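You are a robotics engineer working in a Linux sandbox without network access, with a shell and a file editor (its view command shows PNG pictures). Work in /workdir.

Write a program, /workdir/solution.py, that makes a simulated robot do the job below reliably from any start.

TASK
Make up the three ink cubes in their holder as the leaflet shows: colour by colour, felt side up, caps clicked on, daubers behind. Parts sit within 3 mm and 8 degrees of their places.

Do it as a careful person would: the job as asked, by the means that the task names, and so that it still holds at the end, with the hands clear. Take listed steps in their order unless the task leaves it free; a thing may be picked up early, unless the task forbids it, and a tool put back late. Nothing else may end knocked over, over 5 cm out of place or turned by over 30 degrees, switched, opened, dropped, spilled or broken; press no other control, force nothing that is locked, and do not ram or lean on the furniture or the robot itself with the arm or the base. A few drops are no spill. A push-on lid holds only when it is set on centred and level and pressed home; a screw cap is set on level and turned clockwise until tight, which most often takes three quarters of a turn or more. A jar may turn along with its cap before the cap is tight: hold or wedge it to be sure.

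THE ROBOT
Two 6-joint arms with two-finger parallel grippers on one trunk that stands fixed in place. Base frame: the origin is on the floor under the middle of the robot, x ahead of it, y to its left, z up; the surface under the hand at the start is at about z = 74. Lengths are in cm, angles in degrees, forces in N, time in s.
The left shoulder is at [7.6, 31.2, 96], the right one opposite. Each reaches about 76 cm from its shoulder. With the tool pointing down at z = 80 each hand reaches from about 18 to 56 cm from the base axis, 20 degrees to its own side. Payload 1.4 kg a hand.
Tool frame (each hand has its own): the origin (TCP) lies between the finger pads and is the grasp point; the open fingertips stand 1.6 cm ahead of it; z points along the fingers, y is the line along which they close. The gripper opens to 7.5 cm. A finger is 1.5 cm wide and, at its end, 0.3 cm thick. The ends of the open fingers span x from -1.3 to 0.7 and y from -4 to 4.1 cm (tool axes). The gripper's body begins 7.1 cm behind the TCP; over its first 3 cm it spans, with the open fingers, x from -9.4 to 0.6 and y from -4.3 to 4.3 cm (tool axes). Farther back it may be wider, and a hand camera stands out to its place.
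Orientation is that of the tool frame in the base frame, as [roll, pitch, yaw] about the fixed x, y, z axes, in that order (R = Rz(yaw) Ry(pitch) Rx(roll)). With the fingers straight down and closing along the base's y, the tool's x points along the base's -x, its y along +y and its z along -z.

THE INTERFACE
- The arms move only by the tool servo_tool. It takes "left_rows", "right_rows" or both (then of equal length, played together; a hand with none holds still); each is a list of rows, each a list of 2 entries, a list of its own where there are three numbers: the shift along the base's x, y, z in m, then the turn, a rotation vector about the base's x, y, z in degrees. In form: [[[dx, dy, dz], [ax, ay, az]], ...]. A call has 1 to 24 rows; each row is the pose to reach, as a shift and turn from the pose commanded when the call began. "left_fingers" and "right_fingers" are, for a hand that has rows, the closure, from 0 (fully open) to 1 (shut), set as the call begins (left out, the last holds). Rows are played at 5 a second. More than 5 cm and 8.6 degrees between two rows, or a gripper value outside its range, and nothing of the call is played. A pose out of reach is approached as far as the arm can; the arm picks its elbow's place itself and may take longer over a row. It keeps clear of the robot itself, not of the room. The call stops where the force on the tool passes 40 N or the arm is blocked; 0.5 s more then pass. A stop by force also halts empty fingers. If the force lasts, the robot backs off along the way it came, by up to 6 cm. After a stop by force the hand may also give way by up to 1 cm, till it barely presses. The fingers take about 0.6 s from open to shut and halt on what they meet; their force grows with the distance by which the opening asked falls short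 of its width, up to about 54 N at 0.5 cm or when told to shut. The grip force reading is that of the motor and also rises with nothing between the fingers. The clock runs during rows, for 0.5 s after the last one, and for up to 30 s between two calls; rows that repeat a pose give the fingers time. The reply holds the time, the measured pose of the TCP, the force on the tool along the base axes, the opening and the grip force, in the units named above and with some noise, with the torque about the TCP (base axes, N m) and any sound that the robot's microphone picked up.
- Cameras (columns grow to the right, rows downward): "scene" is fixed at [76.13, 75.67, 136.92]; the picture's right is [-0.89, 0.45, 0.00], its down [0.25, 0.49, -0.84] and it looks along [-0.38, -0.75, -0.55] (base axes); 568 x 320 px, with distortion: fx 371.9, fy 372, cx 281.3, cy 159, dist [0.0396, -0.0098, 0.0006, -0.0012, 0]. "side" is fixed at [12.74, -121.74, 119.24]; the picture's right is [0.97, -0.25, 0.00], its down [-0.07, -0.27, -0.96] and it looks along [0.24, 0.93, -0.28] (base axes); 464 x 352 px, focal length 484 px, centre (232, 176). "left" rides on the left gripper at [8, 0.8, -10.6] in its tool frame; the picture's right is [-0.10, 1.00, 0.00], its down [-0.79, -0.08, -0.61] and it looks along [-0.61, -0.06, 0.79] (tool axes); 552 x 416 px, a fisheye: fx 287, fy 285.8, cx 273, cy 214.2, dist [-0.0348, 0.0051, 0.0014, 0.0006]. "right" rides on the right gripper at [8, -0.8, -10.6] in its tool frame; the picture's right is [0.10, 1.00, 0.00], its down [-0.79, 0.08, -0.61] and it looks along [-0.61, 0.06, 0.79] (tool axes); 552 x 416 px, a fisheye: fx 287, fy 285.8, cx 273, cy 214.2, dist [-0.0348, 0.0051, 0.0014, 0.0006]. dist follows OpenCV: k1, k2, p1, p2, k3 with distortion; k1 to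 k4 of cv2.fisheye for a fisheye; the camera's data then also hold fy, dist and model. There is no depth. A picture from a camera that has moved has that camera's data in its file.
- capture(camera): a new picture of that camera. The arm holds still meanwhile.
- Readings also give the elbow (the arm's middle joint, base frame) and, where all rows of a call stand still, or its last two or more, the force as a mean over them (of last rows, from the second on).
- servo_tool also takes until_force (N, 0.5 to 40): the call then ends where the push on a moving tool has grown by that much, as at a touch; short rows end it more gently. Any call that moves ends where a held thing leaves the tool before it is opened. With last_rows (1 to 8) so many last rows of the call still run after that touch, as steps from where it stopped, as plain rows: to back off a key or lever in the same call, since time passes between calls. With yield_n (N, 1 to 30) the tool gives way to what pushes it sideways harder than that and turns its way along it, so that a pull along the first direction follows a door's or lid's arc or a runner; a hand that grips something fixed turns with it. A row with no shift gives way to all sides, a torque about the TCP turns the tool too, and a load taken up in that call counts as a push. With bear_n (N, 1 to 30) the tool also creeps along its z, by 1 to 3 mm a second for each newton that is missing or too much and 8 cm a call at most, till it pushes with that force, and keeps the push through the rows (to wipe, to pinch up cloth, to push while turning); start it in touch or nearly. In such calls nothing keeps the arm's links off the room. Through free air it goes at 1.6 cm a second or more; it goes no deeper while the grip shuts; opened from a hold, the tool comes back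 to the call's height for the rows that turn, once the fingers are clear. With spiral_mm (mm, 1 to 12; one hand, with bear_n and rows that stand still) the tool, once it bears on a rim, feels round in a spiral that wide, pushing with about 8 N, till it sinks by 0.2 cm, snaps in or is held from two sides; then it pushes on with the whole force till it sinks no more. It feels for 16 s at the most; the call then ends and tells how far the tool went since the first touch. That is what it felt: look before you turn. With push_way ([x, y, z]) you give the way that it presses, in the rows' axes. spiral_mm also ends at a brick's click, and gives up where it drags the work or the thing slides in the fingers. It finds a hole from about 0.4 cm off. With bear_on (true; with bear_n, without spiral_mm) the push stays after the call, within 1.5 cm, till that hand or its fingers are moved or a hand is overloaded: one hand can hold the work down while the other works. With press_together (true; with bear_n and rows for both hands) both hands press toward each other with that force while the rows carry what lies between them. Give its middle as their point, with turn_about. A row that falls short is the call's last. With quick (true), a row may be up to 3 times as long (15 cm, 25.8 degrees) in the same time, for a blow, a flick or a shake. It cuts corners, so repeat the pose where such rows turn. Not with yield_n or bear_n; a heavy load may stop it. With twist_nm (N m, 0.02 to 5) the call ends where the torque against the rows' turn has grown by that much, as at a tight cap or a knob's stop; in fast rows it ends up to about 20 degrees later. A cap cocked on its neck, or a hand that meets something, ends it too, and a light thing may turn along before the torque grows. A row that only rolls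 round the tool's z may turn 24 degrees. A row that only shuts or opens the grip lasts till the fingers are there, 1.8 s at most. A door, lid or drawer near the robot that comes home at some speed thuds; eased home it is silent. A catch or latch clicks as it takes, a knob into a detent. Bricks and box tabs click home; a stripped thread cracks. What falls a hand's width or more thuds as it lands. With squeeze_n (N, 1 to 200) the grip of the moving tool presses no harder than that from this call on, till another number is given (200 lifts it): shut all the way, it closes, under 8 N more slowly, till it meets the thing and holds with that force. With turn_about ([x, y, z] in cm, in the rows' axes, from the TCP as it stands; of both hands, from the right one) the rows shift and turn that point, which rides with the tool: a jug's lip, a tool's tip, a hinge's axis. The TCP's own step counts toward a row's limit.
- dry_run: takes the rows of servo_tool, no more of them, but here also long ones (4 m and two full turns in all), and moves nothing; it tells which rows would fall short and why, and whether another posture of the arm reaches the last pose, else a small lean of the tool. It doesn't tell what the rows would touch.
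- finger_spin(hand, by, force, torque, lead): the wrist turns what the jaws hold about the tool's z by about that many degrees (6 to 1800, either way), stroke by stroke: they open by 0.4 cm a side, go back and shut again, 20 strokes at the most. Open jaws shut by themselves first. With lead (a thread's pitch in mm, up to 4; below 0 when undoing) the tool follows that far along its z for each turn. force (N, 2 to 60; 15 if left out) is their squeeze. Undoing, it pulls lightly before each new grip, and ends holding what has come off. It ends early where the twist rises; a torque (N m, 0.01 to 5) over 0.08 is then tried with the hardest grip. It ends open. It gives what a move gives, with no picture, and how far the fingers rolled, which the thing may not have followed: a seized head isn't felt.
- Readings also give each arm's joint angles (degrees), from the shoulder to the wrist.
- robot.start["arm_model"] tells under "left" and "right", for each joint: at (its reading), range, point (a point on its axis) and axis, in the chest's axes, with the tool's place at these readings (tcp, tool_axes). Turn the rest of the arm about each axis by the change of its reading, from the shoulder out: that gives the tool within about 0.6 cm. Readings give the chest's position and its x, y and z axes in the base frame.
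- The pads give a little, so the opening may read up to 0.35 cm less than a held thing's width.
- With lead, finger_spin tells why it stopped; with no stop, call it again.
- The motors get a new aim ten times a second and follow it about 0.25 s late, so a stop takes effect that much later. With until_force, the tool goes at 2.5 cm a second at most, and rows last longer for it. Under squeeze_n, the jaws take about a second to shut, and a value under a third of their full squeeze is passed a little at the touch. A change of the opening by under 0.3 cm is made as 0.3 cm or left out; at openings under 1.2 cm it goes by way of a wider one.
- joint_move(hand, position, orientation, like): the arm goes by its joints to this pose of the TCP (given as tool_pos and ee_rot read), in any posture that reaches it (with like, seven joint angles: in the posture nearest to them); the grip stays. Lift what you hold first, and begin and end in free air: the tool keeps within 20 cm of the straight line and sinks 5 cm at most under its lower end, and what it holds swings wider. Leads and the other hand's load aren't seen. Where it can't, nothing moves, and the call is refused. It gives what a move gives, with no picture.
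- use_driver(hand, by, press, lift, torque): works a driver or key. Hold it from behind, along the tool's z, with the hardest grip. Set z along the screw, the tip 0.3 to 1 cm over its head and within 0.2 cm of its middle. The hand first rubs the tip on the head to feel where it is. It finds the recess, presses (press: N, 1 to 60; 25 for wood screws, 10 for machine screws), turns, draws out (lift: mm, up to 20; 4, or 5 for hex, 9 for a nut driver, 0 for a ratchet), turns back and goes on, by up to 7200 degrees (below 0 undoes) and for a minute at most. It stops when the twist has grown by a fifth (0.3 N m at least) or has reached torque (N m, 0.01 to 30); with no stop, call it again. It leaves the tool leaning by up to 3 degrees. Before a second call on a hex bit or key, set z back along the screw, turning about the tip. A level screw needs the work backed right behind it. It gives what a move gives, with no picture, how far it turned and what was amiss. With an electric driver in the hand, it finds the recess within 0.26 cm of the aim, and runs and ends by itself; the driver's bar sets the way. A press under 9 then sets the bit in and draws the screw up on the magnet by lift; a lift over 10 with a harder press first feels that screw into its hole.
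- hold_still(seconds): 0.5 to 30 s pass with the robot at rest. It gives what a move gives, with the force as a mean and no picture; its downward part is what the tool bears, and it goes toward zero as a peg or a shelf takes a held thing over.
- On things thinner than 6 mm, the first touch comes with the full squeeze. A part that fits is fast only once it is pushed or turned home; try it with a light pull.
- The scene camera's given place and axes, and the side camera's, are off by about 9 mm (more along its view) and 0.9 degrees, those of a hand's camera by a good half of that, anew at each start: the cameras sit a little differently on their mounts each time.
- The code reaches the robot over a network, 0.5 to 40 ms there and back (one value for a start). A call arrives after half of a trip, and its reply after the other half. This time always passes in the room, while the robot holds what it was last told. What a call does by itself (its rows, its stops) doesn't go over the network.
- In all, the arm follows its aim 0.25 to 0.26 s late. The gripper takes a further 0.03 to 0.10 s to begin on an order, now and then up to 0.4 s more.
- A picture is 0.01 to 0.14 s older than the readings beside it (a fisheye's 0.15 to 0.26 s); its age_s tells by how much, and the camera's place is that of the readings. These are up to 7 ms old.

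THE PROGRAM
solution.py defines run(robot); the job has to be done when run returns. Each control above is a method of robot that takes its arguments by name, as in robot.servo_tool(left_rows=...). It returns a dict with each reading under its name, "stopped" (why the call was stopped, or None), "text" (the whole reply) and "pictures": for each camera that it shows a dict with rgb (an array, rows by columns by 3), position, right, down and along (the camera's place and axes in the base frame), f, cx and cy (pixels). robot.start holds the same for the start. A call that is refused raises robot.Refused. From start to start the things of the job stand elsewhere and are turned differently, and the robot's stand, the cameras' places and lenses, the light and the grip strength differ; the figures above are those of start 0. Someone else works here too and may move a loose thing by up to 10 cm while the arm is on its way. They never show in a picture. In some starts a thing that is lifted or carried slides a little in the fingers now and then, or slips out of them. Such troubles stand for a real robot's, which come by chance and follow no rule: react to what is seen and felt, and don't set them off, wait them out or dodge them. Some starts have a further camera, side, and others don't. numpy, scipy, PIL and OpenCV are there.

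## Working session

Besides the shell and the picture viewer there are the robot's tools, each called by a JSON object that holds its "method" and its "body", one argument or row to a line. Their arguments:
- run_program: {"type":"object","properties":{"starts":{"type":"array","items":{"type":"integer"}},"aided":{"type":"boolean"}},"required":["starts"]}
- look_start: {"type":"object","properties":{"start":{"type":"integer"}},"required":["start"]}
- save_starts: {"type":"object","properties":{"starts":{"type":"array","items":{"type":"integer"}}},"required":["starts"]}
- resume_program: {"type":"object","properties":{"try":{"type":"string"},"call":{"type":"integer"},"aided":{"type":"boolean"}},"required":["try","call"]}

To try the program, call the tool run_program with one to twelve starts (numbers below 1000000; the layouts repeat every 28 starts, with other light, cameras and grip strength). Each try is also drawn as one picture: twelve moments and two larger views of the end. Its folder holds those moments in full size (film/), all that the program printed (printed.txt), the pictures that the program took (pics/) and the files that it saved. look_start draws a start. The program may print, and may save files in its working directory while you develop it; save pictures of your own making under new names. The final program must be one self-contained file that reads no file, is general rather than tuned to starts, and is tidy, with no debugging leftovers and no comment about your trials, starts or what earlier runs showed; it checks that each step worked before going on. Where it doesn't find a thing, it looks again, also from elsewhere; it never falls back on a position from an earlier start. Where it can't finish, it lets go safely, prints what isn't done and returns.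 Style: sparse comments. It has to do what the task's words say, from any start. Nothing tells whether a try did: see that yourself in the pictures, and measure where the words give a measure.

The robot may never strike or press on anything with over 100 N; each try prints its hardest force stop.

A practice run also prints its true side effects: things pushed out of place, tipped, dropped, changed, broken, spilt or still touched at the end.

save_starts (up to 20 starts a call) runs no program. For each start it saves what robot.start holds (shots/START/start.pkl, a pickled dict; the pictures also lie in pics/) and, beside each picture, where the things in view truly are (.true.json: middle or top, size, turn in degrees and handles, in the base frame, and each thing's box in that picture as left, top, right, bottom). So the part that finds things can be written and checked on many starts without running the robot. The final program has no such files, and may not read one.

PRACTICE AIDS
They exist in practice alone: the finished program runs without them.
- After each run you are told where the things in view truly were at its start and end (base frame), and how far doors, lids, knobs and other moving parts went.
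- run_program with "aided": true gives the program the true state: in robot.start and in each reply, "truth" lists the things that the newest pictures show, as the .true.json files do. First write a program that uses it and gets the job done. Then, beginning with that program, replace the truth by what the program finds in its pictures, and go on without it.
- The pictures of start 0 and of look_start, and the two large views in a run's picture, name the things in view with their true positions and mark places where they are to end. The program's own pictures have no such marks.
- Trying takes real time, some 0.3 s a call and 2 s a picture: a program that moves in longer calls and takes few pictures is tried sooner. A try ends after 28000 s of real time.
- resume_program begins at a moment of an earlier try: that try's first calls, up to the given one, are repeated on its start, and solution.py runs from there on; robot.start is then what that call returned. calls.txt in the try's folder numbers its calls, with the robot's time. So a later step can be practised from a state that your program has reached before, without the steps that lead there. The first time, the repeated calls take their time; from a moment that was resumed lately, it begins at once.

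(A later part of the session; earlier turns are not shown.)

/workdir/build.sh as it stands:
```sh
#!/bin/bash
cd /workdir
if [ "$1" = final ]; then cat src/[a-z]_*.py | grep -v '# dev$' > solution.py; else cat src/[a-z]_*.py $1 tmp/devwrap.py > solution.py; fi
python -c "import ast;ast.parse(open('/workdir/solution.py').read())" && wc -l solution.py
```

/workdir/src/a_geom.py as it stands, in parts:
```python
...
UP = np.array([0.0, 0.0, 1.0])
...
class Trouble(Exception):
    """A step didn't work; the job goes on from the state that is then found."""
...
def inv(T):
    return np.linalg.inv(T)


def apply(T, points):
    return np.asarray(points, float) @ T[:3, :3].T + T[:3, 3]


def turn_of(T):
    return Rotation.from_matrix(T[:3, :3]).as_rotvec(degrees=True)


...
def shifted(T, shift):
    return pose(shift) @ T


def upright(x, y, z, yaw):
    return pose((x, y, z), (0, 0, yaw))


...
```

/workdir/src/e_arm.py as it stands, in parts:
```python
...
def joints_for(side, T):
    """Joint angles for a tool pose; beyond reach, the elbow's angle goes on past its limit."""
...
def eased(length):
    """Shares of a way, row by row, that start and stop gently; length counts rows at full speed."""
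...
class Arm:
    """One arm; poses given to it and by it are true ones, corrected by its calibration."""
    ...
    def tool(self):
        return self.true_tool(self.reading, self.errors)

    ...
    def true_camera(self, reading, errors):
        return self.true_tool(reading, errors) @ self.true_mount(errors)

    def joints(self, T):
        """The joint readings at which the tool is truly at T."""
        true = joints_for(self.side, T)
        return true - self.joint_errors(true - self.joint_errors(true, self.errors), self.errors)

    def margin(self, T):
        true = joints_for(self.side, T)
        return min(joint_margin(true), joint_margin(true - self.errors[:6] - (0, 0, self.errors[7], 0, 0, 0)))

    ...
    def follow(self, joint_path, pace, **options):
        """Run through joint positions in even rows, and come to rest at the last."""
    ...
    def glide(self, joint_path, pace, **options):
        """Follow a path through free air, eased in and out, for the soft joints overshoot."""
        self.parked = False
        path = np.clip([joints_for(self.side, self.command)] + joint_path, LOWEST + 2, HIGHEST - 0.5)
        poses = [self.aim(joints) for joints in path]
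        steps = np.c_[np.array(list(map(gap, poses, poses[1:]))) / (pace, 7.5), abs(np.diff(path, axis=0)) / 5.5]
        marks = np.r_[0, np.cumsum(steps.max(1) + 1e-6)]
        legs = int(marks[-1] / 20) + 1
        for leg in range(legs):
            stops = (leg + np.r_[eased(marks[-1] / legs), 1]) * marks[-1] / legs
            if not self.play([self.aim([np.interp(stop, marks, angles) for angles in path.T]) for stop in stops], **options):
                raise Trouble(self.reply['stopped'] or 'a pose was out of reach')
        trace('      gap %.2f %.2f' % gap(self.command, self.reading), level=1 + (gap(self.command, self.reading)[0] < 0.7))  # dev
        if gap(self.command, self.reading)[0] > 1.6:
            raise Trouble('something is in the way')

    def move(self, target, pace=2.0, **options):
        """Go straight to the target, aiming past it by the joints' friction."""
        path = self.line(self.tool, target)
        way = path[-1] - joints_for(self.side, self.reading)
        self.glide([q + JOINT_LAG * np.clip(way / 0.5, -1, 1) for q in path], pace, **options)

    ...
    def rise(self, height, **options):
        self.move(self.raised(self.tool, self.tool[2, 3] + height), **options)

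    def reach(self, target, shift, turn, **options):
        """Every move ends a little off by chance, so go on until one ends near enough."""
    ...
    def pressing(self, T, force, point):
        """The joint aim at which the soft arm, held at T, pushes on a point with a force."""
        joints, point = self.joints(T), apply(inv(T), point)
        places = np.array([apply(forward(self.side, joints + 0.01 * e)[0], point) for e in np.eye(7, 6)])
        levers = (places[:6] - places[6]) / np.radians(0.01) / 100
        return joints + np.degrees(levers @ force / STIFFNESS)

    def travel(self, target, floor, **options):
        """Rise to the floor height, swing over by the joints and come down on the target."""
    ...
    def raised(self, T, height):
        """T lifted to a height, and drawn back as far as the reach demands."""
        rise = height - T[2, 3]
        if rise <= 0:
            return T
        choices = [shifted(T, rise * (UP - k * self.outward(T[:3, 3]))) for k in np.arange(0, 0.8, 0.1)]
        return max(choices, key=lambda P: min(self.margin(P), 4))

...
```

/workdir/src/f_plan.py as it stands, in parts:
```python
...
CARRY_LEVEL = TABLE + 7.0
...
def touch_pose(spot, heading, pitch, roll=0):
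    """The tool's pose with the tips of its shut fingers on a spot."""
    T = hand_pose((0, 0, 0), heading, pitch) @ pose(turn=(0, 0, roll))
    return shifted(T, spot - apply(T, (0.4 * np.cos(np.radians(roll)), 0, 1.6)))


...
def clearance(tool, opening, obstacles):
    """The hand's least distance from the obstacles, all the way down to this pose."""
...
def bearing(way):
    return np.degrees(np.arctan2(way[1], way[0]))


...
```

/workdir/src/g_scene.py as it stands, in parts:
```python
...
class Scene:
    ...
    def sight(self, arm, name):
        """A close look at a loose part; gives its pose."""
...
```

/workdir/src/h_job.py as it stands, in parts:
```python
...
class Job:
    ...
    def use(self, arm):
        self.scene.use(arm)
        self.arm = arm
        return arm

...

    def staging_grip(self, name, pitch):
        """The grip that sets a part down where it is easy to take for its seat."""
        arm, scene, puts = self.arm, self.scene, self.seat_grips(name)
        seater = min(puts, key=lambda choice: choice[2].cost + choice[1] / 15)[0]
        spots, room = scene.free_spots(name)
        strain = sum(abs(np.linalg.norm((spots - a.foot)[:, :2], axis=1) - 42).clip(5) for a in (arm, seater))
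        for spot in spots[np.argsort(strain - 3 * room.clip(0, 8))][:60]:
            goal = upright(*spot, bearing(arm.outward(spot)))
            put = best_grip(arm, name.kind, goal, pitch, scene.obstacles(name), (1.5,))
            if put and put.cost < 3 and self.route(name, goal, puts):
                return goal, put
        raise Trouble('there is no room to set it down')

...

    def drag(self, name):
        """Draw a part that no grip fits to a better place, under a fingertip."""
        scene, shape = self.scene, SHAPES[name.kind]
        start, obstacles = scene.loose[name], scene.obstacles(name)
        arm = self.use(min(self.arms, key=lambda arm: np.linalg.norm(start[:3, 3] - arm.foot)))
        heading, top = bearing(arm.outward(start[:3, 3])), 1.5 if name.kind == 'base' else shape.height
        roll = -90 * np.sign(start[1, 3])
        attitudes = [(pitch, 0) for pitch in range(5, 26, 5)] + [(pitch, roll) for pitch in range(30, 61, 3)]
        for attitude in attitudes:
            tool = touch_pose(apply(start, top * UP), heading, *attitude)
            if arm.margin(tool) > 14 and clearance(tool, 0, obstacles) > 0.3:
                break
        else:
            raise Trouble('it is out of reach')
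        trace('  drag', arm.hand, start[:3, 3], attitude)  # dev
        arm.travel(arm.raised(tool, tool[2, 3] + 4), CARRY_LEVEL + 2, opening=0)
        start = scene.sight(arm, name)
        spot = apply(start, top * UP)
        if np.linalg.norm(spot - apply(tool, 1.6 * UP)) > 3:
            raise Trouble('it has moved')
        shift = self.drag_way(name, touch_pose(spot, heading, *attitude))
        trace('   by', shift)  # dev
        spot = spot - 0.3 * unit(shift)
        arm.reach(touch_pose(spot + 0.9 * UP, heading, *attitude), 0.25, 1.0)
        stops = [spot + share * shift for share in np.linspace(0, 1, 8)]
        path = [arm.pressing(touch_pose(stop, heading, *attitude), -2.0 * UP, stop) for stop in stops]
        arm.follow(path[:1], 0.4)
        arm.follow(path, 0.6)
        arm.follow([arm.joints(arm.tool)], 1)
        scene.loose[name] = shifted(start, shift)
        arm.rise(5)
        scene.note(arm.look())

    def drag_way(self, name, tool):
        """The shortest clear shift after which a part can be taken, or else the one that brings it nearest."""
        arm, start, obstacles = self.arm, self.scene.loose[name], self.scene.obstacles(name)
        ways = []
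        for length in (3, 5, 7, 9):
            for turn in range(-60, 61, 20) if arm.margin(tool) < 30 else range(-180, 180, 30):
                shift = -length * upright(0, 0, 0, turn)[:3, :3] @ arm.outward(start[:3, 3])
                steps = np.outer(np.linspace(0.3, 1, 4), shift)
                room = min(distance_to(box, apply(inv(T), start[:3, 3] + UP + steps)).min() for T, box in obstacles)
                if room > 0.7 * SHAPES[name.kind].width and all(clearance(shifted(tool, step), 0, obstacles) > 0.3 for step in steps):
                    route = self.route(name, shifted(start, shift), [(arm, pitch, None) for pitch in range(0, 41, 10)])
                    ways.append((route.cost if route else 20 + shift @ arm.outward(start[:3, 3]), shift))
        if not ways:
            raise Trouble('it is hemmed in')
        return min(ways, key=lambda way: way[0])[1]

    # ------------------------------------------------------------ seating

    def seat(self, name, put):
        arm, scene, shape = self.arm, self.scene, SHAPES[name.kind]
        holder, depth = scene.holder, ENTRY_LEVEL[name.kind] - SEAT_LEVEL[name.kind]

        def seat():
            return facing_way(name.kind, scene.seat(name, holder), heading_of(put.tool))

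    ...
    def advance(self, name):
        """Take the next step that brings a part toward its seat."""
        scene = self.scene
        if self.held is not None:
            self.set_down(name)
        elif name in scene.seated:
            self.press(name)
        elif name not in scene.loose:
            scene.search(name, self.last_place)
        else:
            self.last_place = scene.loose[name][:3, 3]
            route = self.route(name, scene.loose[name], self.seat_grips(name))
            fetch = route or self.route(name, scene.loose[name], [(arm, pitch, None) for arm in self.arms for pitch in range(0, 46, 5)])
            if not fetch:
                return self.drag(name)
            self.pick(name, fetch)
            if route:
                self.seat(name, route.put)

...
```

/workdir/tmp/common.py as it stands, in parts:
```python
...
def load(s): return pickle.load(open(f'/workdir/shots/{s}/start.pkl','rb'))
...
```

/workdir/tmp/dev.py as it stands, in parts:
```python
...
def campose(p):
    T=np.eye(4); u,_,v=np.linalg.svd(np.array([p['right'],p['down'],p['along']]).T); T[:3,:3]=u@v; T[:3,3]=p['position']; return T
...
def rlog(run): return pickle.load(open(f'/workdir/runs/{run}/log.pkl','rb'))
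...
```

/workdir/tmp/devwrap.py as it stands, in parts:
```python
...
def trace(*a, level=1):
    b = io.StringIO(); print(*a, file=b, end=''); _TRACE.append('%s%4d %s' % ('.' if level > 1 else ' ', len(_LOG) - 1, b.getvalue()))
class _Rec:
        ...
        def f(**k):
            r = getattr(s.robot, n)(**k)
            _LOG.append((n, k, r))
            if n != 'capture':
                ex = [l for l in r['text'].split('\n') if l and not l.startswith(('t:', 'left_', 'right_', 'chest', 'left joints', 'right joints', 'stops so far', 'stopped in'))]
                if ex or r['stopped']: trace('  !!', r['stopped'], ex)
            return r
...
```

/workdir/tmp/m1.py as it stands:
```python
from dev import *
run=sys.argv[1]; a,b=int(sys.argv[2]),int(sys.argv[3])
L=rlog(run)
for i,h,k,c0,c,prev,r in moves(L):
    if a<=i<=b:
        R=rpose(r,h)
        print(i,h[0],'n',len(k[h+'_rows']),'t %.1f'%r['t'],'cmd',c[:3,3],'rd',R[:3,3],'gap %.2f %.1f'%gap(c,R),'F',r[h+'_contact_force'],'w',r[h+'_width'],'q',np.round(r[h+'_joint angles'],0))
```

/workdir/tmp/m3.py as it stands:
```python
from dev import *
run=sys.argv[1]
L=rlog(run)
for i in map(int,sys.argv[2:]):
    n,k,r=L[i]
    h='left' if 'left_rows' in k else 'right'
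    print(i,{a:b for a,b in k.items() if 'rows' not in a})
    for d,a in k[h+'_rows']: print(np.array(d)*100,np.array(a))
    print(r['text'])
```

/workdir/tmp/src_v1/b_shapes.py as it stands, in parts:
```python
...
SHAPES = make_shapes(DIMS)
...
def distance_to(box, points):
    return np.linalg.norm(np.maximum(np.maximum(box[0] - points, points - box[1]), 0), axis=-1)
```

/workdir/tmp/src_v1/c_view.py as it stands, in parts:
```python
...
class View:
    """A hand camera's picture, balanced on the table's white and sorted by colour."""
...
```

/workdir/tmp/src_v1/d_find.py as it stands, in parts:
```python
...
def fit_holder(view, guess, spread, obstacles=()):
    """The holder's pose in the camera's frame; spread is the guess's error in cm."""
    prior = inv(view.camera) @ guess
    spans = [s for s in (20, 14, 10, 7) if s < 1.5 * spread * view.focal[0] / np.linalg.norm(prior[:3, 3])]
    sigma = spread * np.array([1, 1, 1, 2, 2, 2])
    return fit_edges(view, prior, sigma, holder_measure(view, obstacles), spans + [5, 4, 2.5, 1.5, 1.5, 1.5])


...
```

View /workdir/tmp/a.png

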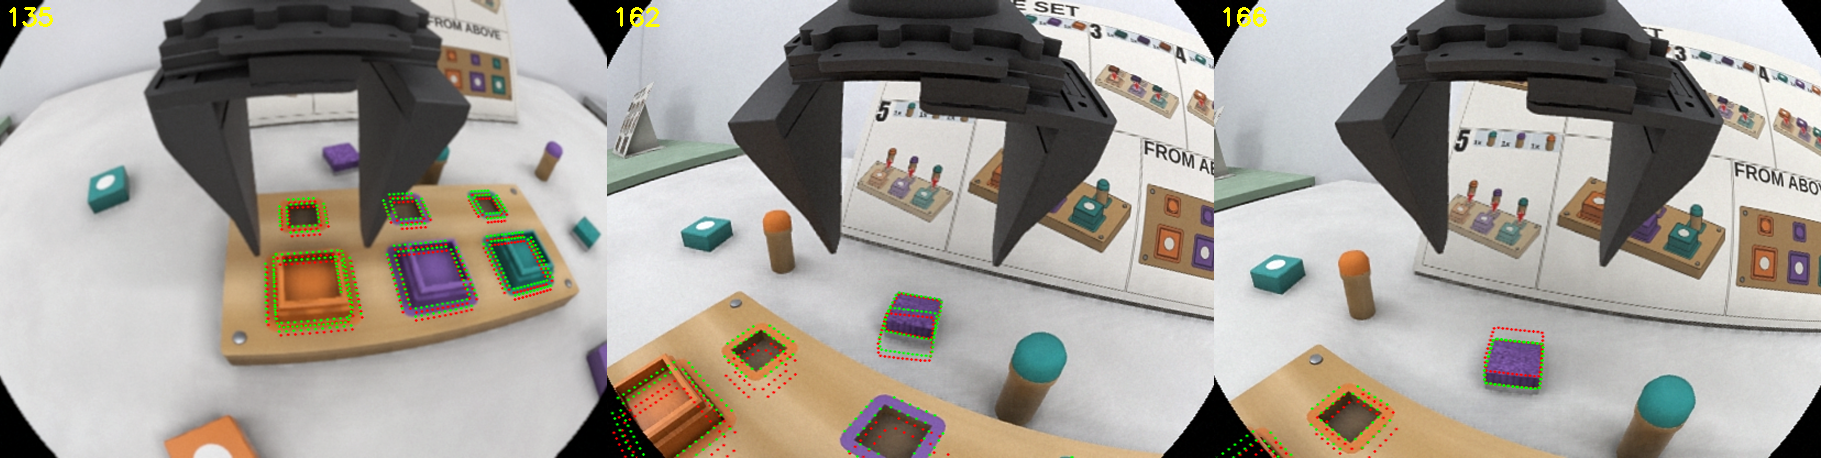

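```bash
cd /workdir && cat > tmp/exp_burst.py <<'E'

import time
def run(robot):
    for k in range(5):
        robot.capture(camera='right'); time.sleep(0.12)
    for rep in range(3):
        robot.servo_tool(right_rows=[[[0,0,0.004*i],[0,0,0]] for i in (1,2,3,4,4)])
        for k in range(2):
            robot.capture(camera='right'); time.sleep(0.4)
        robot.servo_tool(right_rows=[[[0,0,-0.016*i],[0,0,0]] for i in (.17,.5,.83,1,1)])
        for k in range(3):
            robot.capture(camera='right'); time.sleep(0.2)
E
./build.sh tmp/exp_burst.py; python tmp/m1.py 015_start2 158 166;  python tmp/m3.py 015_start2 161 | head -8
```

```text
1464 solution.py
158 r n 6 t 237.4 cmd [ 47.12 -12.56  83.43] rd [ 46.99 -12.66  83.  ] gap 0.46 0.7 F [0.0, -0.5, 0.0] w 3.63 q [21. 52.  0. 64. 61. 91. 21.]
160 r n 12 t 240.4 cmd [59.24 -1.99 82.91] rd [59.53 -1.94 83.8 ] gap 0.93 0.8 F [0.4, 0.6, 0.4] w 7.51 q [28. 76.  0. 17. 57. 93.  4.]
161 r n 4 t 241.7 cmd [59.45 -1.87 81.69] rd [59.46 -2.01 81.5 ] gap 0.23 0.4 F [-3.5, -1.9, -0.5] w 7.51 q [28. 74.  0. 28. 50. 93.  4.]
163 r n 5 t 243.3 cmd [58.77 -2.44 85.54] rd [58.78 -2.51 85.1 ] gap 0.45 0.3 F [1.3, 0.4, 0.6] w 7.51 q [28. 69.  0. 28. 54. 93.  4.]
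164 r n 5 t 244.8 cmd [61.07 -1.35 82.9 ] rd [61.08 -1.37 83.08] gap 0.18 0.2 F [-2.5, -1.5, 0.5] w 7.51 q [29. 75.  0. 23. 49. 98. 10.]
165 r n 4 t 246.2 cmd [61.13 -1.32 82.12] rd [61.2  -1.31 82.22] gap 0.12 0.2 F [0.3, -0.1, -0.3] w 7.51 q [29. 75.  0. 25. 47. 98. 10.]
161 {}
[ 0.27  0.11 -0.1 ] [ 0.32 -0.57 -0.08]
[ 0.23  0.12 -0.85] [ 0.18 -0.37  0.04]
[ 0.2   0.12 -1.23] [ 0.12 -0.28  0.09]
[ 0.2   0.12 -1.23] [ 0.12 -0.28  0.09]
t: 241.7
left_tool_pos: [26.33, 43.76, 95.86]
left_ee_rot: [-179.8, 0.4, -178.8]
```

{"method": "resume_program", "body": {
  "try": "015_start2",
  "call": 161,
  "aided": true
}}

```text
start 2: the program ran to its end; ended at 256 s after 26 calls; force stops 0; side effects: none; picture: runs/016_start2/film.png
truly, at the start (base frame, cm): orange cube base middle [25.6, -12.3, 75.0], turned 101.0 degrees; orange felt insert middle [47.4, -43.8, 74.7], turned -120.0 degrees; orange ink dauber middle [60.6, 10.1, 76.4], turned -79.0 degrees; purple cube base middle [54.4, 11.9, 75.0], turned 31.0 degrees; purple felt insert middle [60.5, -1.7, 74.7], turned 106.0 degrees; purple ink dauber middle [58.5, -25.6, 76.4], turned 132.0 degrees; teal cube base middle [29.7, -0.6, 75.0], turned 53.0 degrees; teal felt insert middle [49.0, -25.2, 74.7], turned -71.0 degrees; teal ink dauber middle [57.2, -8.9, 76.4], turned 8.0 degrees; orange cube cap middle [37.2, 8.0, 74.8], turned 117.0 degrees; purple cube cap middle [36.3, -19.3, 74.8], turned 90.0 degrees; teal cube cap middle [58.9, 20.5, 74.8], turned -69.0 degrees
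truly, at the end (base frame, cm): orange cube base middle [46.8, 2.5, 76.4], turned 180.0 degrees; orange felt insert middle [47.4, -43.8, 74.7], turned -120.0 degrees; orange ink dauber middle [60.6, 10.1, 76.4], turned -79.0 degrees; purple cube base middle [46.8, -5.0, 76.4], turned 90.0 degrees; purple felt insert middle [60.5, -1.7, 74.7], turned 106.0 degrees; purple ink dauber middle [58.5, -25.6, 76.4], turned 132.0 degrees; teal cube base middle [46.8, -12.6, 76.4], turned 0.0 degrees; teal felt insert middle [46.7, -12.6, 77.4], turned -90.0 degrees; teal ink dauber middle [57.2, -8.9, 76.4], turned 8.0 degrees; orange cube cap middle [37.2, 8.0, 74.8], turned 117.0 degrees; purple cube cap middle [36.3, -19.3, 74.8], turned 90.0 degrees; teal cube cap middle [58.9, 20.5, 74.8], turned -69.0 degrees; ink cube leaflet middle [78.7, -9.4, 87.3], turned -86.0 degrees
calls 27 pics 20 cpu 0
```

```bash
cd /workdir/tmp && cat > m7.py <<'E'
from dev import *
L=rlog('016_start2'); L0=rlog('015_start2'); V=pickle.load(open('/workdir/runs/015_start2/views.pkl','rb')); f=V[162]
class R: start=L0[0][2]
arm=Arm(R,'right'); arm.errors=f['errors']; H=f['holder']
def ev(tag,p):
    rd=campose(p)@inv(arm.mount); v=View(p,arm.true_camera(rd,arm.errors))
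    ft=fit_holder(v,H,1.2); cam=H@inv(ft.T)
    print(tag,'age',p['age_s'],'read',rd[:3,3],'q',joints_for(-1,rd)[1:4],ft.found,ft.sought,'true-believed',(cam-v.camera)[:3,3],turn_of(cam@inv(v.camera)))
ev('orig162',L0[162][2]['pictures']['right']); ev('orig166',L0[166][2]['pictures']['right'])
for i,(n,k,r) in enumerate(L):
    if n=='capture': ev(i,r['pictures']['right'])
    elif i: print('move')
E
python m7.py
```

```text
orig162 age 0.222 read [59.48 -2.06 81.56] q [73.06 28.48 49.27] 114 131 true-believed [-0.38 -0.49 -0.48] [-0.3   0.64  0.13]
orig166 age 0.208 read [61.19 -1.33 82.21] q [74.53 25.64 46.49] 50 53 true-believed [-0.24 -0.37 -0.29] [ 0.1  -0.69 -0.08]
1 age 0.212 read [59.47 -2.04 81.54] q [73.25 28.1  49.52] 117 131 true-believed [-0.37 -0.51 -0.48] [-0.27  0.59  0.14]
2 age 0.218 read [59.61 -1.94 81.74] q [73.35 27.58 49.54] 107 123 true-believed [-0.35 -0.5  -0.43] [-0.27  0.49  0.04]
3 age 0.215 read [59.61 -1.92 81.75] q [73.41 27.45 49.6 ] 96 113 true-believed [-0.12 -0.41 -0.2 ] [ 0.15 -0.08  0.06]
4 age 0.212 read [59.61 -1.92 81.76] q [73.4  27.44 49.62] 79 110 true-believed [-0.68 -0.54 -0.88] [ 1.36 -4.05  0.51]
5 age 0.199 read [59.61 -1.92 81.76] q [73.39 27.45 49.61] 80 111 true-believed [-0.68 -0.55 -0.89] [ 1.42 -4.06  0.54]
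move
7 age 0.218 read [59.41 -2.02 83.02] q [74.27 22.68 53.98] 85 106 true-believed [-0.6  -0.61 -0.84] [ 1.45 -3.11  0.59]
8 age 0.195 read [59.41 -2.02 83.02] q [74.27 22.66 53.99] 81 106 true-believed [-0.6  -0.65 -0.9 ] [ 1.67 -3.25  0.71]
move
10 age 0.205 read [59.48 -1.93 81.79] q [73.06 28.   49.6 ] 80 115 true-believed [-0.74 -0.48 -0.78] [ 1.   -4.06  0.23]
11 age 0.215 read [59.48 -1.93 81.79] q [73.06 28.   49.6 ] 78 115 true-believed [-0.77 -0.44 -0.75] [ 0.84 -4.09  0.11]
12 age 0.215 read [59.48 -1.93 81.79] q [73.06 28.   49.6 ] 83 116 true-believed [-0.66 -0.52 -0.84] [ 1.24 -3.92  0.47]
move
14 age 0.215 read [59.35 -2.06 82.63] q [74.63 22.73 53.89] 87 111 true-believed [-0.71 -0.51 -0.8 ] [ 1.1  -3.41  0.41]
15 age 0.225 read [59.35 -2.06 82.63] q [74.62 22.76 53.87] 88 113 true-believed [-0.69 -0.49 -0.77] [ 1.02 -3.26  0.38]
move
17 age 0.225 read [59.59 -1.84 82.08] q [73.53 26.48 50.38] 77 107 true-believed [-0.62 -0.6  -0.91] [ 1.58 -3.88  0.64]
18 age 0.202 read [59.58 -1.84 82.08] q [73.44 26.66 50.29] 79 107 true-believed [-0.58 -0.6  -0.9 ] [ 1.61 -3.74  0.65]
19 age 0.212 read [59.58 -1.84 82.07] q [73.44 26.69 50.26] 79 107 true-believed [-0.58 -0.62 -0.91] [ 1.7  -3.8   0.69]
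move
21 age 0.224 read [59.61 -1.88 83.42] q [75.09 20.29 54.95] 70 94 true-believed [-0.5  -0.63 -0.87] [ 1.76 -2.93  0.77]
22 age 0.212 read [59.61 -1.88 83.42] q [75.13 20.21 55.  ] 72 94 true-believed [-0.48 -0.61 -0.84] [ 1.69 -2.8   0.74]
move
24 age 0.201 read [59.36 -1.99 81.58] q [73.27 27.93 49.84] 76 120 true-believed [-0.96 -0.39 -0.71] [ 0.55 -4.59 -0.19]
25 age 0.221 read [59.35 -1.99 81.57] q [73.22 28.06 49.78] 77 120 true-believed [-0.98 -0.36 -0.67] [ 0.4  -4.61 -0.29]
26 age 0.198 read [59.36 -1.99 81.57] q [73.3  27.9  49.85] 105 118 true-believed [-0.08 -0.39 -0.16] [ 0.2  -0.01  0.14]
```

```bash
cd /workdir && python - <<'E'
def sub(f,a,b):
    s=open(f).read(); assert s.count(a)==1,(f,a,s.count(a)); open(f,'w').write(s.replace(a,b))
f='src/e_arm.py'
sub(f,"legs = int(marks[-1] / 20) + 1","legs = int(marks[-1] / 18) + 1")
sub(f,"np.r_[eased(marks[-1] / legs), 1])","np.r_[eased(marks[-1] / legs), 1, 1, 1])")
sub(f,"abs(np.diff(path, axis=0)) / 5.5]","abs(np.diff(path, axis=0)) / (4, 3, 3.5, 6, 7, 7.5)]")
sub(f," > 1.6:"," > 2:")
f='src/h_job.py'
s=open(f).read()
a=s.index('    def drag(self'); b=s.index('    # ------------------------------------------------------------ seating')
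s=s[:a]+'''    def drag(self, name):
        """Draw a part that no grip fits to a better place, in strokes too short to roll it over."""
        scene = self.scene
        arm = self.use(min(self.arms, key=lambda arm: np.linalg.norm(scene.loose[name][:3, 3] - arm.foot)))
        shift, spot, attitude = self.stroke(name)
        trace('  drag', arm.hand, scene.loose[name][:3, 3], attitude)  # dev
        arm.travel(arm.raised(touch_pose(spot, *attitude), spot[2] + 5), CARRY_LEVEL + 2, opening=0)
        for _ in range(6):
            start = scene.sight(arm, name)
            if self.fetch_route(name, start, 6):
                return
            shift, spot, attitude = self.stroke(name)
            trace('   by', shift, attitude)  # dev
            hover = touch_pose(spot + 0.9 * UP, *attitude)
            if np.linalg.norm((hover - arm.tool)[:2, 3]) > 5:
                raise Trouble('it has moved')
            arm.move(arm.raised(hover, arm.tool[2, 3]))
            arm.reach(hover, 0.25, 1.0)
            path = [arm.pressing(touch_pose(stop, *attitude), -2.0 * UP, stop) for stop in np.linspace(spot, spot + shift, 4)]
            arm.follow(path[:1], 0.4)
            arm.follow(path, 0.4)
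            arm.follow([arm.joints(arm.tool)], 1)
            scene.loose[name] = shifted(start, shift)
            arm.rise(3.5)

    def stroke(self, name):
        """A shift toward where a part can be taken, with the spot to touch and the hand's attitude."""
        arm, shape, start, obstacles = self.arm, SHAPES[name.kind], self.scene.loose[name], self.scene.obstacles(name)
        outward, ways = arm.outward(start[:3, 3]), []
        roll = -90 * np.sign(start[1, 3])
        attitudes = [(bearing(outward), pitch, roll * (pitch > 25)) for pitch in range(6, 63, 4)]
        for turn in range(-180, 180, 30):
            way = -upright(0, 0, 0, turn)[:3, :3] @ outward
            spot = apply(start, shape.height * UP) - way * (shape.width / 2 - 0.3)
            attitude = next((a for a in attitudes if arm.margin(touch_pose(spot, *a)) > 12
                             and clearance(touch_pose(spot, *a), 0, obstacles) > 0.3), None)
            for length in (2.5, 5, 7.5, 10) if attitude else ():
                end = shifted(start, length * way)
                room = min(distance_to(box, apply(inv(T), end[:3, 3] + UP)) for T, box in obstacles)
                if room < 0.7 * shape.width or clearance(touch_pose(spot + length * way, *attitude), 0, obstacles) < 0.3:
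                    break
                route = self.route(name, end, [(arm, pitch, None) for pitch in range(0, 41, 10)])
                ways.append((route.cost + length / 2 if route else 30 + length * way @ outward, 2.5 * way, spot, attitude))
        if not ways:
            raise Trouble('it is out of reach or hemmed in')
        return min(ways, key=lambda way: way[0])[1:]

'''+s[b:]
s=s.replace('''    def staging_grip(self''','''    def fetch_route(self, name, start, dearest=np.inf):
        """Any way to take a part, or None."""
        route = self.route(name, start, [(arm, pitch, None) for arm in self.arms for pitch in range(0, 46, 5)])
        return route if route and route.cost < dearest else None

    def staging_grip(self''')
s=s.replace("fetch = route or self.route(name, scene.loose[name], [(arm, pitch, None) for arm in self.arms for pitch in range(0, 46, 5)])","fetch = route or self.fetch_route(name, scene.loose[name])")
open(f,'w').write(s)
E
./build.sh
```

```text
1455 solution.py
```

{"method": "run_program", "body": {
  "starts": [1,3,4,5,6,7],
  "aided": true
}}

```text
start 1: the program ran to its end; ended at 1059 s after 561 calls; force stops 0; side effects: none; picture: runs/017_start1/film.png
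truly, at the start (base frame, cm): orange cube base middle [41.8, -20.1, 75.0], turned -89.0 degrees; orange felt insert middle [35.5, -29.7, 74.7], turned -42.0 degrees; orange ink dauber middle [44.5, 11.5, 76.4], turned -102.0 degrees; purple cube base middle [41.1, -5.8, 75.0], turned -51.0 degrees; purple felt insert middle [77.8, 29.7, 74.7], turned 9.0 degrees; purple ink dauber middle [53.1, -32.8, 76.4], turned -166.0 degrees; teal cube base middle [41.3, 2.7, 75.0], turned -30.0 degrees; teal felt insert middle [61.9, -15.7, 74.7], turned -62.0 degrees; teal ink dauber middle [58.7, -26.6, 76.4], turned 17.0 degrees; orange cube cap middle [47.0, 24.3, 74.8], turned 18.0 degrees; purple cube cap middle [42.5, -13.1, 74.8], turned -101.0 degrees; teal cube cap middle [54.6, 24.7, 74.8], turned 88.0 degrees
truly, at the end (base frame, cm): orange cube base middle [51.8, 2.5, 76.3], turned -90.0 degrees; orange felt insert middle [51.7, 2.5, 77.4], turned 0.0 degrees; orange ink dauber middle [57.6, 2.5, 77.7], turned -84.0 degrees; purple cube base middle [51.8, -5.0, 76.3], turned -90.0 degrees; purple felt insert middle [51.9, -5.0, 77.4], turned -90.0 degrees; purple ink dauber middle [57.6, -5.1, 77.7], turned -150.0 degrees; teal cube base middle [51.8, -12.5, 76.3], turned -90.0 degrees; teal felt insert middle [51.9, -12.5, 77.4], turned -90.0 degrees; teal ink dauber middle [57.6, -12.6, 77.7], turned 19.0 degrees; orange cube cap middle [51.8, 2.5, 77.7], turned 0.0 degrees; purple cube cap middle [51.8, -5.0, 77.7], turned -90.0 degrees; teal cube cap middle [51.8, -12.5, 77.7], turned -90.0 degrees
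purple felt: the grip has to be planned anew
calls 562 pics 120 cpu 14

start 3: the program ran to its end; ended at 117 s after 52 calls; force stops 1, the hardest at 44 N; side effects: none; picture: runs/017_start3/film.png
truly, at the start (base frame, cm): orange cube base middle [63.6, -19.6, 75.0], turned -53.0 degrees; orange felt insert middle [61.2, 1.3, 74.7], turned 166.0 degrees; orange ink dauber middle [66.9, 41.7, 76.4], turned 94.0 degrees; purple cube base middle [42.4, 32.8, 75.0], turned -123.0 degrees; purple felt insert middle [40.3, 44.8, 74.7], turned -135.0 degrees; purple ink dauber middle [47.0, -7.4, 76.4], turned -72.0 degrees; teal cube base middle [41.3, 23.3, 75.0], turned 145.0 degrees; teal felt insert middle [66.5, -1.7, 74.7], turned -129.0 degrees; teal ink dauber middle [45.1, 15.2, 76.4], turned 103.0 degrees; orange cube cap middle [51.1, 38.6, 74.8], turned -91.0 degrees; purple cube cap middle [45.9, 7.0, 74.8], turned -75.0 degrees; teal cube cap middle [62.4, 47.7, 74.8], turned 178.0 degrees
truly, at the end (base frame, cm): orange cube base middle [63.6, -19.6, 75.0], turned -53.0 degrees; orange felt insert middle [61.2, 1.3, 74.7], turned 166.0 degrees; orange ink dauber middle [66.9, 41.7, 76.4], turned 94.0 degrees; purple cube base middle [42.4, 32.8, 75.0], turned -123.0 degrees; purple felt insert middle [40.3, 44.8, 74.7], turned -135.0 degrees; purple ink dauber middle [47.0, -7.4, 76.4], turned -72.0 degrees; teal cube base middle [41.3, 23.3, 75.0], turned 145.0 degrees; teal felt insert middle [66.5, -1.7, 74.7], turned -129.0 degrees; teal ink dauber middle [45.1, 15.2, 76.4], turned 103.0 degrees; orange cube cap middle [51.1, 38.6, 74.8], turned -91.0 degrees; purple cube cap middle [45.9, 7.0, 74.8], turned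 -75.0 degrees; teal cube cap middle [62.4, 47.7, 74.8], turned 178.0 degrees
Traceback (most recent call last):
  File "solution.py", line 1451, in run
    try: _run(rec)
         ~~~~^^^^^
  File "solution.py", line 1427, in run
    Job(robot).work()
    ~~~~~~~~~~~~~~~^^
  File "solution.py", line 1413, in work
    self.scene.survey()
    ~~~~~~~~~~~~~~~~~^^
  File "solution.py", line 978, in survey
    raise Trouble('the holder was not found')
<run_path>.Trouble: the holder was not found

calls 53 pics 15 cpu 3

start 4: the program ran to its end; ended at 721 s after 400 calls; force stops 0; side effects: none; picture: runs/017_start4/film.png
truly, at the start (base frame, cm): orange cube base middle [31.4, 3.0, 75.0], turned -74.0 degrees; orange felt insert middle [62.3, -20.0, 74.7], turned -44.0 degrees; orange ink dauber middle [51.7, 31.2, 76.4], turned -70.0 degrees; purple cube base middle [30.9, 25.9, 75.0], turned 85.0 degrees; purple felt insert middle [57.8, -2.4, 74.7], turned 159.0 degrees; purple ink dauber middle [48.0, -31.7, 76.4], turned -58.0 degrees; teal cube base middle [60.7, 17.1, 75.0], turned -36.0 degrees; teal felt insert middle [43.8, -23.4, 74.7], turned 105.0 degrees; teal ink dauber middle [56.2, -7.2, 76.4], turned -113.0 degrees; orange cube cap middle [51.8, 22.1, 74.8], turned -91.0 degrees; purple cube cap middle [48.9, -17.7, 74.8], turned -78.0 degrees; teal cube cap middle [63.7, 30.3, 74.8], turned -109.0 degrees
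truly, at the end (base frame, cm): orange cube base middle [46.8, 7.4, 76.3], turned 0.0 degrees; orange felt insert middle [46.9, 7.4, 77.4], turned -90.0 degrees; orange ink dauber middle [52.6, 7.4, 77.7], turned -72.0 degrees; purple cube base middle [46.8, 0.0, 76.3], turned 90.0 degrees; purple felt insert middle [46.8, 0.0, 77.4], turned -180.0 degrees; purple ink dauber middle [52.6, 0.0, 77.7], turned -45.0 degrees; teal cube base middle [46.8, -7.6, 76.3], turned 0.0 degrees; teal felt insert middle [46.8, -7.6, 77.4], turned 90.0 degrees; teal ink dauber middle [52.6, -7.5, 77.7], turned -115.0 degrees; orange cube cap middle [46.8, 7.4, 77.7], turned -90.0 degrees; purple cube cap middle [46.8, 0.0, 77.7], turned -90.0 degrees; teal cube cap middle [46.8, -7.6, 77.7], turned -90.0 degrees
calls 401 pics 100 cpu 12

start 5: the program ran to its end; ended at 385 s after 218 calls; force stops 11, the hardest at 40 N; side effects: none; picture: runs/017_start5/film.png
truly, at the start (base frame, cm): orange cube base middle [40.2, -13.5, 75.0], turned 119.0 degrees; orange felt insert middle [61.2, -25.5, 74.7], turned 76.0 degrees; orange ink dauber middle [60.6, 1.2, 76.4], turned -95.0 degrees; purple cube base middle [53.6, 6.5, 75.0], turned -47.0 degrees; purple felt insert middle [61.4, -18.4, 74.7], turned -155.0 degrees; purple ink dauber middle [49.9, -47.6, 76.4], turned -60.0 degrees; teal cube base middle [32.5, -12.5, 75.0], turned 42.0 degrees; teal felt insert middle [38.8, -27.2, 74.7], turned 114.0 degrees; teal ink dauber middle [53.7, -37.7, 76.4], turned -89.0 degrees; orange cube cap middle [37.0, 1.1, 74.8], turned -119.0 degrees; purple cube cap middle [40.9, -37.0, 74.8], turned -72.0 degrees; teal cube cap middle [55.1, 13.8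, 74.8], turned 109.0 degrees
truly, at the end (base frame, cm): orange cube base middle [46.8, -7.6, 76.4], turned 90.0 degrees; orange felt insert middle [61.2, -25.5, 74.7], turned 76.0 degrees; orange ink dauber middle [60.6, 1.2, 76.4], turned -95.0 degrees; purple cube base middle [46.8, -15.1, 76.4], turned -90.0 degrees; purple felt insert middle [67.3, -15.8, 74.7], turned -154.0 degrees; purple ink dauber middle [49.9, -47.6, 76.4], turned -60.0 degrees; teal cube base middle [46.8, -22.6, 76.4], turned 0.0 degrees; teal felt insert middle [46.8, -22.6, 77.4], turned 90.0 degrees; teal ink dauber middle [53.7, -37.7, 76.4], turned -89.0 degrees; orange cube cap middle [37.0, 1.1, 74.8], turned -119.0 degrees; purple cube cap middle [40.9, -37.0, 74.8], turned -72.0 degrees; teal cube cap middle [55.1, 13.8, 74.8], turned 109.0 degrees
purple felt: it is not where it was
purple felt: stopped in row 16 (right hand): the arm was blocked (hand on something outside); the commanded pose is now the measured one
purple felt: stopped in row 6 (right hand): the force on the tool passed its limit at 40 N (the readings are from after the stop); the commanded pose is now the measured one
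purple felt: something is in the way
purple felt: stopped in row 9 (right hand): the arm was blocked (hand on something outside); the commanded pose is now the measured one
purple felt: stopped in row 8 (right hand): the arm was blocked (hand on something outside); the commanded pose is now the measured one
purple felt: stopped in row 8 (right hand): the force on the tool passed its limit at 40 N (the readings are from after the stop); the commanded pose is now the measured one
purple felt: stopped in row 6 (right hand): the force on the tool passed its limit at 40 N (the readings are from after the stop); the commanded pose is now the measured one
purple felt: stopped in row 4 (right hand): the force on the tool passed its limit at 40 N (the readings are from after the stop); the commanded pose is now the measured one
purple felt: stopped in row 12 (right hand): the force on the tool passed its limit at 40 N (the readings are from after the stop); the commanded pose is now the measured one
purple felt: stopped in row 7 (right hand): the arm was blocked (hand on something outside); the commanded pose is now the measured one
Not done: purple felt, orange felt, teal cap, purple cap, orange cap, teal dauber, purple dauber, orange dauber
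calls 219 pics 51 cpu 9

start 6: the program ran to its end; ended at 578 s after 341 calls; force stops 0; side effects: cube purple felt is still touched; picture: runs/017_start6/film.png
truly, at the start (base frame, cm): orange cube base middle [57.2, -40.0, 75.0], turned 91.0 degrees; orange felt insert middle [69.7, -41.1, 74.7], turned 180.0 degrees; orange ink dauber middle [55.2, 12.1, 76.4], turned -80.0 degrees; purple cube base middle [43.7, -18.7, 75.0], turned 69.0 degrees; purple felt insert middle [64.3, -14.9, 74.7], turned -123.0 degrees; purple ink dauber middle [47.6, -42.4, 76.4], turned -98.0 degrees; teal cube base middle [47.6, 4.3, 75.0], turned -127.0 degrees; teal felt insert middle [62.1, -24.8, 74.7], turned -166.0 degrees; teal ink dauber middle [62.1, -34.6, 76.4], turned -67.0 degrees; orange cube cap middle [38.9, 1.0, 74.8], turned -77.0 degrees; purple cube cap middle [51.8, -30.2, 74.8], turned -89.0 degrees; teal cube cap middle [58.0, 18.2, 74.8], turned -88.0 degrees
truly, at the end (base frame, cm): orange cube base middle [51.8, -7.6, 76.4], turned 90.0 degrees; orange felt insert middle [69.7, -41.1, 74.7], turned 180.0 degrees; orange ink dauber middle [55.2, 12.1, 76.4], turned -80.0 degrees; purple cube base middle [51.8, -15.0, 76.4], turned 90.0 degrees; purple felt insert middle [25.6, -42.8, 94.2], turned -176.0 degrees; purple ink dauber middle [47.6, -42.4, 76.4], turned -98.0 degrees; teal cube base middle [51.7, -22.6, 76.4], turned 180.0 degrees; teal felt insert middle [51.7, -22.6, 77.4], turned 180.0 degrees; teal ink dauber middle [62.1, -34.6, 76.4], turned -67.0 degrees; orange cube cap middle [38.9, 1.0, 74.8], turned -77.0 degrees; purple cube cap middle [51.8, -30.2, 74.8], turned -89.0 degrees; teal cube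 cap middle [58.0, 18.2, 74.8], turned -88.0 degrees
teal felt: it does not go in
purple felt: the grip has to be planned anew
purple felt: something is in the way
purple felt: something is in the way
purple felt: something is in the way
purple felt: something is in the way
purple felt: something is in the way
purple felt: something is in the way
purple felt: something is in the way
purple felt: something is in the way
purple felt: something is in the way
purple felt: something is in the way
Not done: purple felt, orange felt, teal cap, purple cap, orange cap, teal dauber, purple dauber, orange dauber
calls 342 pics 71 cpu 9

start 7: the program ran to its end; ended at 1078 s after 600 calls; force stops 0; side effects: none; picture: runs/017_start7/film.png
truly, at the start (base frame, cm): orange cube base middle [52.3, -46.3, 75.0], turned -156.0 degrees; orange felt insert middle [69.9, -41.0, 74.7], turned -64.0 degrees; orange ink dauber middle [45.4, 4.3, 76.4], turned -109.0 degrees; purple cube base middle [76.6, 17.8, 75.0], turned 9.0 degrees; purple felt insert middle [51.8, 23.6, 74.7], turned -149.0 degrees; purple ink dauber middle [52.9, -33.7, 76.4], turned -69.0 degrees; teal cube base middle [41.9, 12.7, 75.0], turned 35.0 degrees; teal felt insert middle [53.2, -39.9, 74.7], turned 99.0 degrees; teal ink dauber middle [57.1, -30.7, 76.4], turned -96.0 degrees; orange cube cap middle [37.8, 3.9, 74.8], turned -144.0 degrees; purple cube cap middle [43.0, -25.4, 74.8], turned -93.0 degrees; teal cube cap middle [66.9, 16.9, 74.8], turned 66.0 degrees
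truly, at the end (base frame, cm): orange cube base middle [51.8, -2.6, 76.3], turned -180.0 degrees; orange felt insert middle [51.8, -2.6, 77.4], turned -90.0 degrees; orange ink dauber middle [57.6, -2.5, 77.7], turned -139.0 degrees; purple cube base middle [51.8, -10.0, 76.3], turned -90.0 degrees; purple felt insert middle [51.9, -10.0, 77.4], turned -180.0 degrees; purple ink dauber middle [57.6, -10.0, 77.7], turned -69.0 degrees; teal cube base middle [51.7, -17.5, 76.3], turned 0.0 degrees; teal felt insert middle [51.8, -17.5, 77.4], turned 90.0 degrees; teal ink dauber middle [57.6, -17.6, 77.7], turned -97.0 degrees; orange cube cap middle [51.8, -2.6, 77.7], turned -180.0 degrees; purple cube cap middle [51.8, -10.0, 77.7], turned -90.0 degrees; teal cube cap middle [51.7, -17.5, 77.7], turned 0.0 degrees
purple base: something is in the way
purple base: something is in the way
calls 601 pics 128 cpu 13
```

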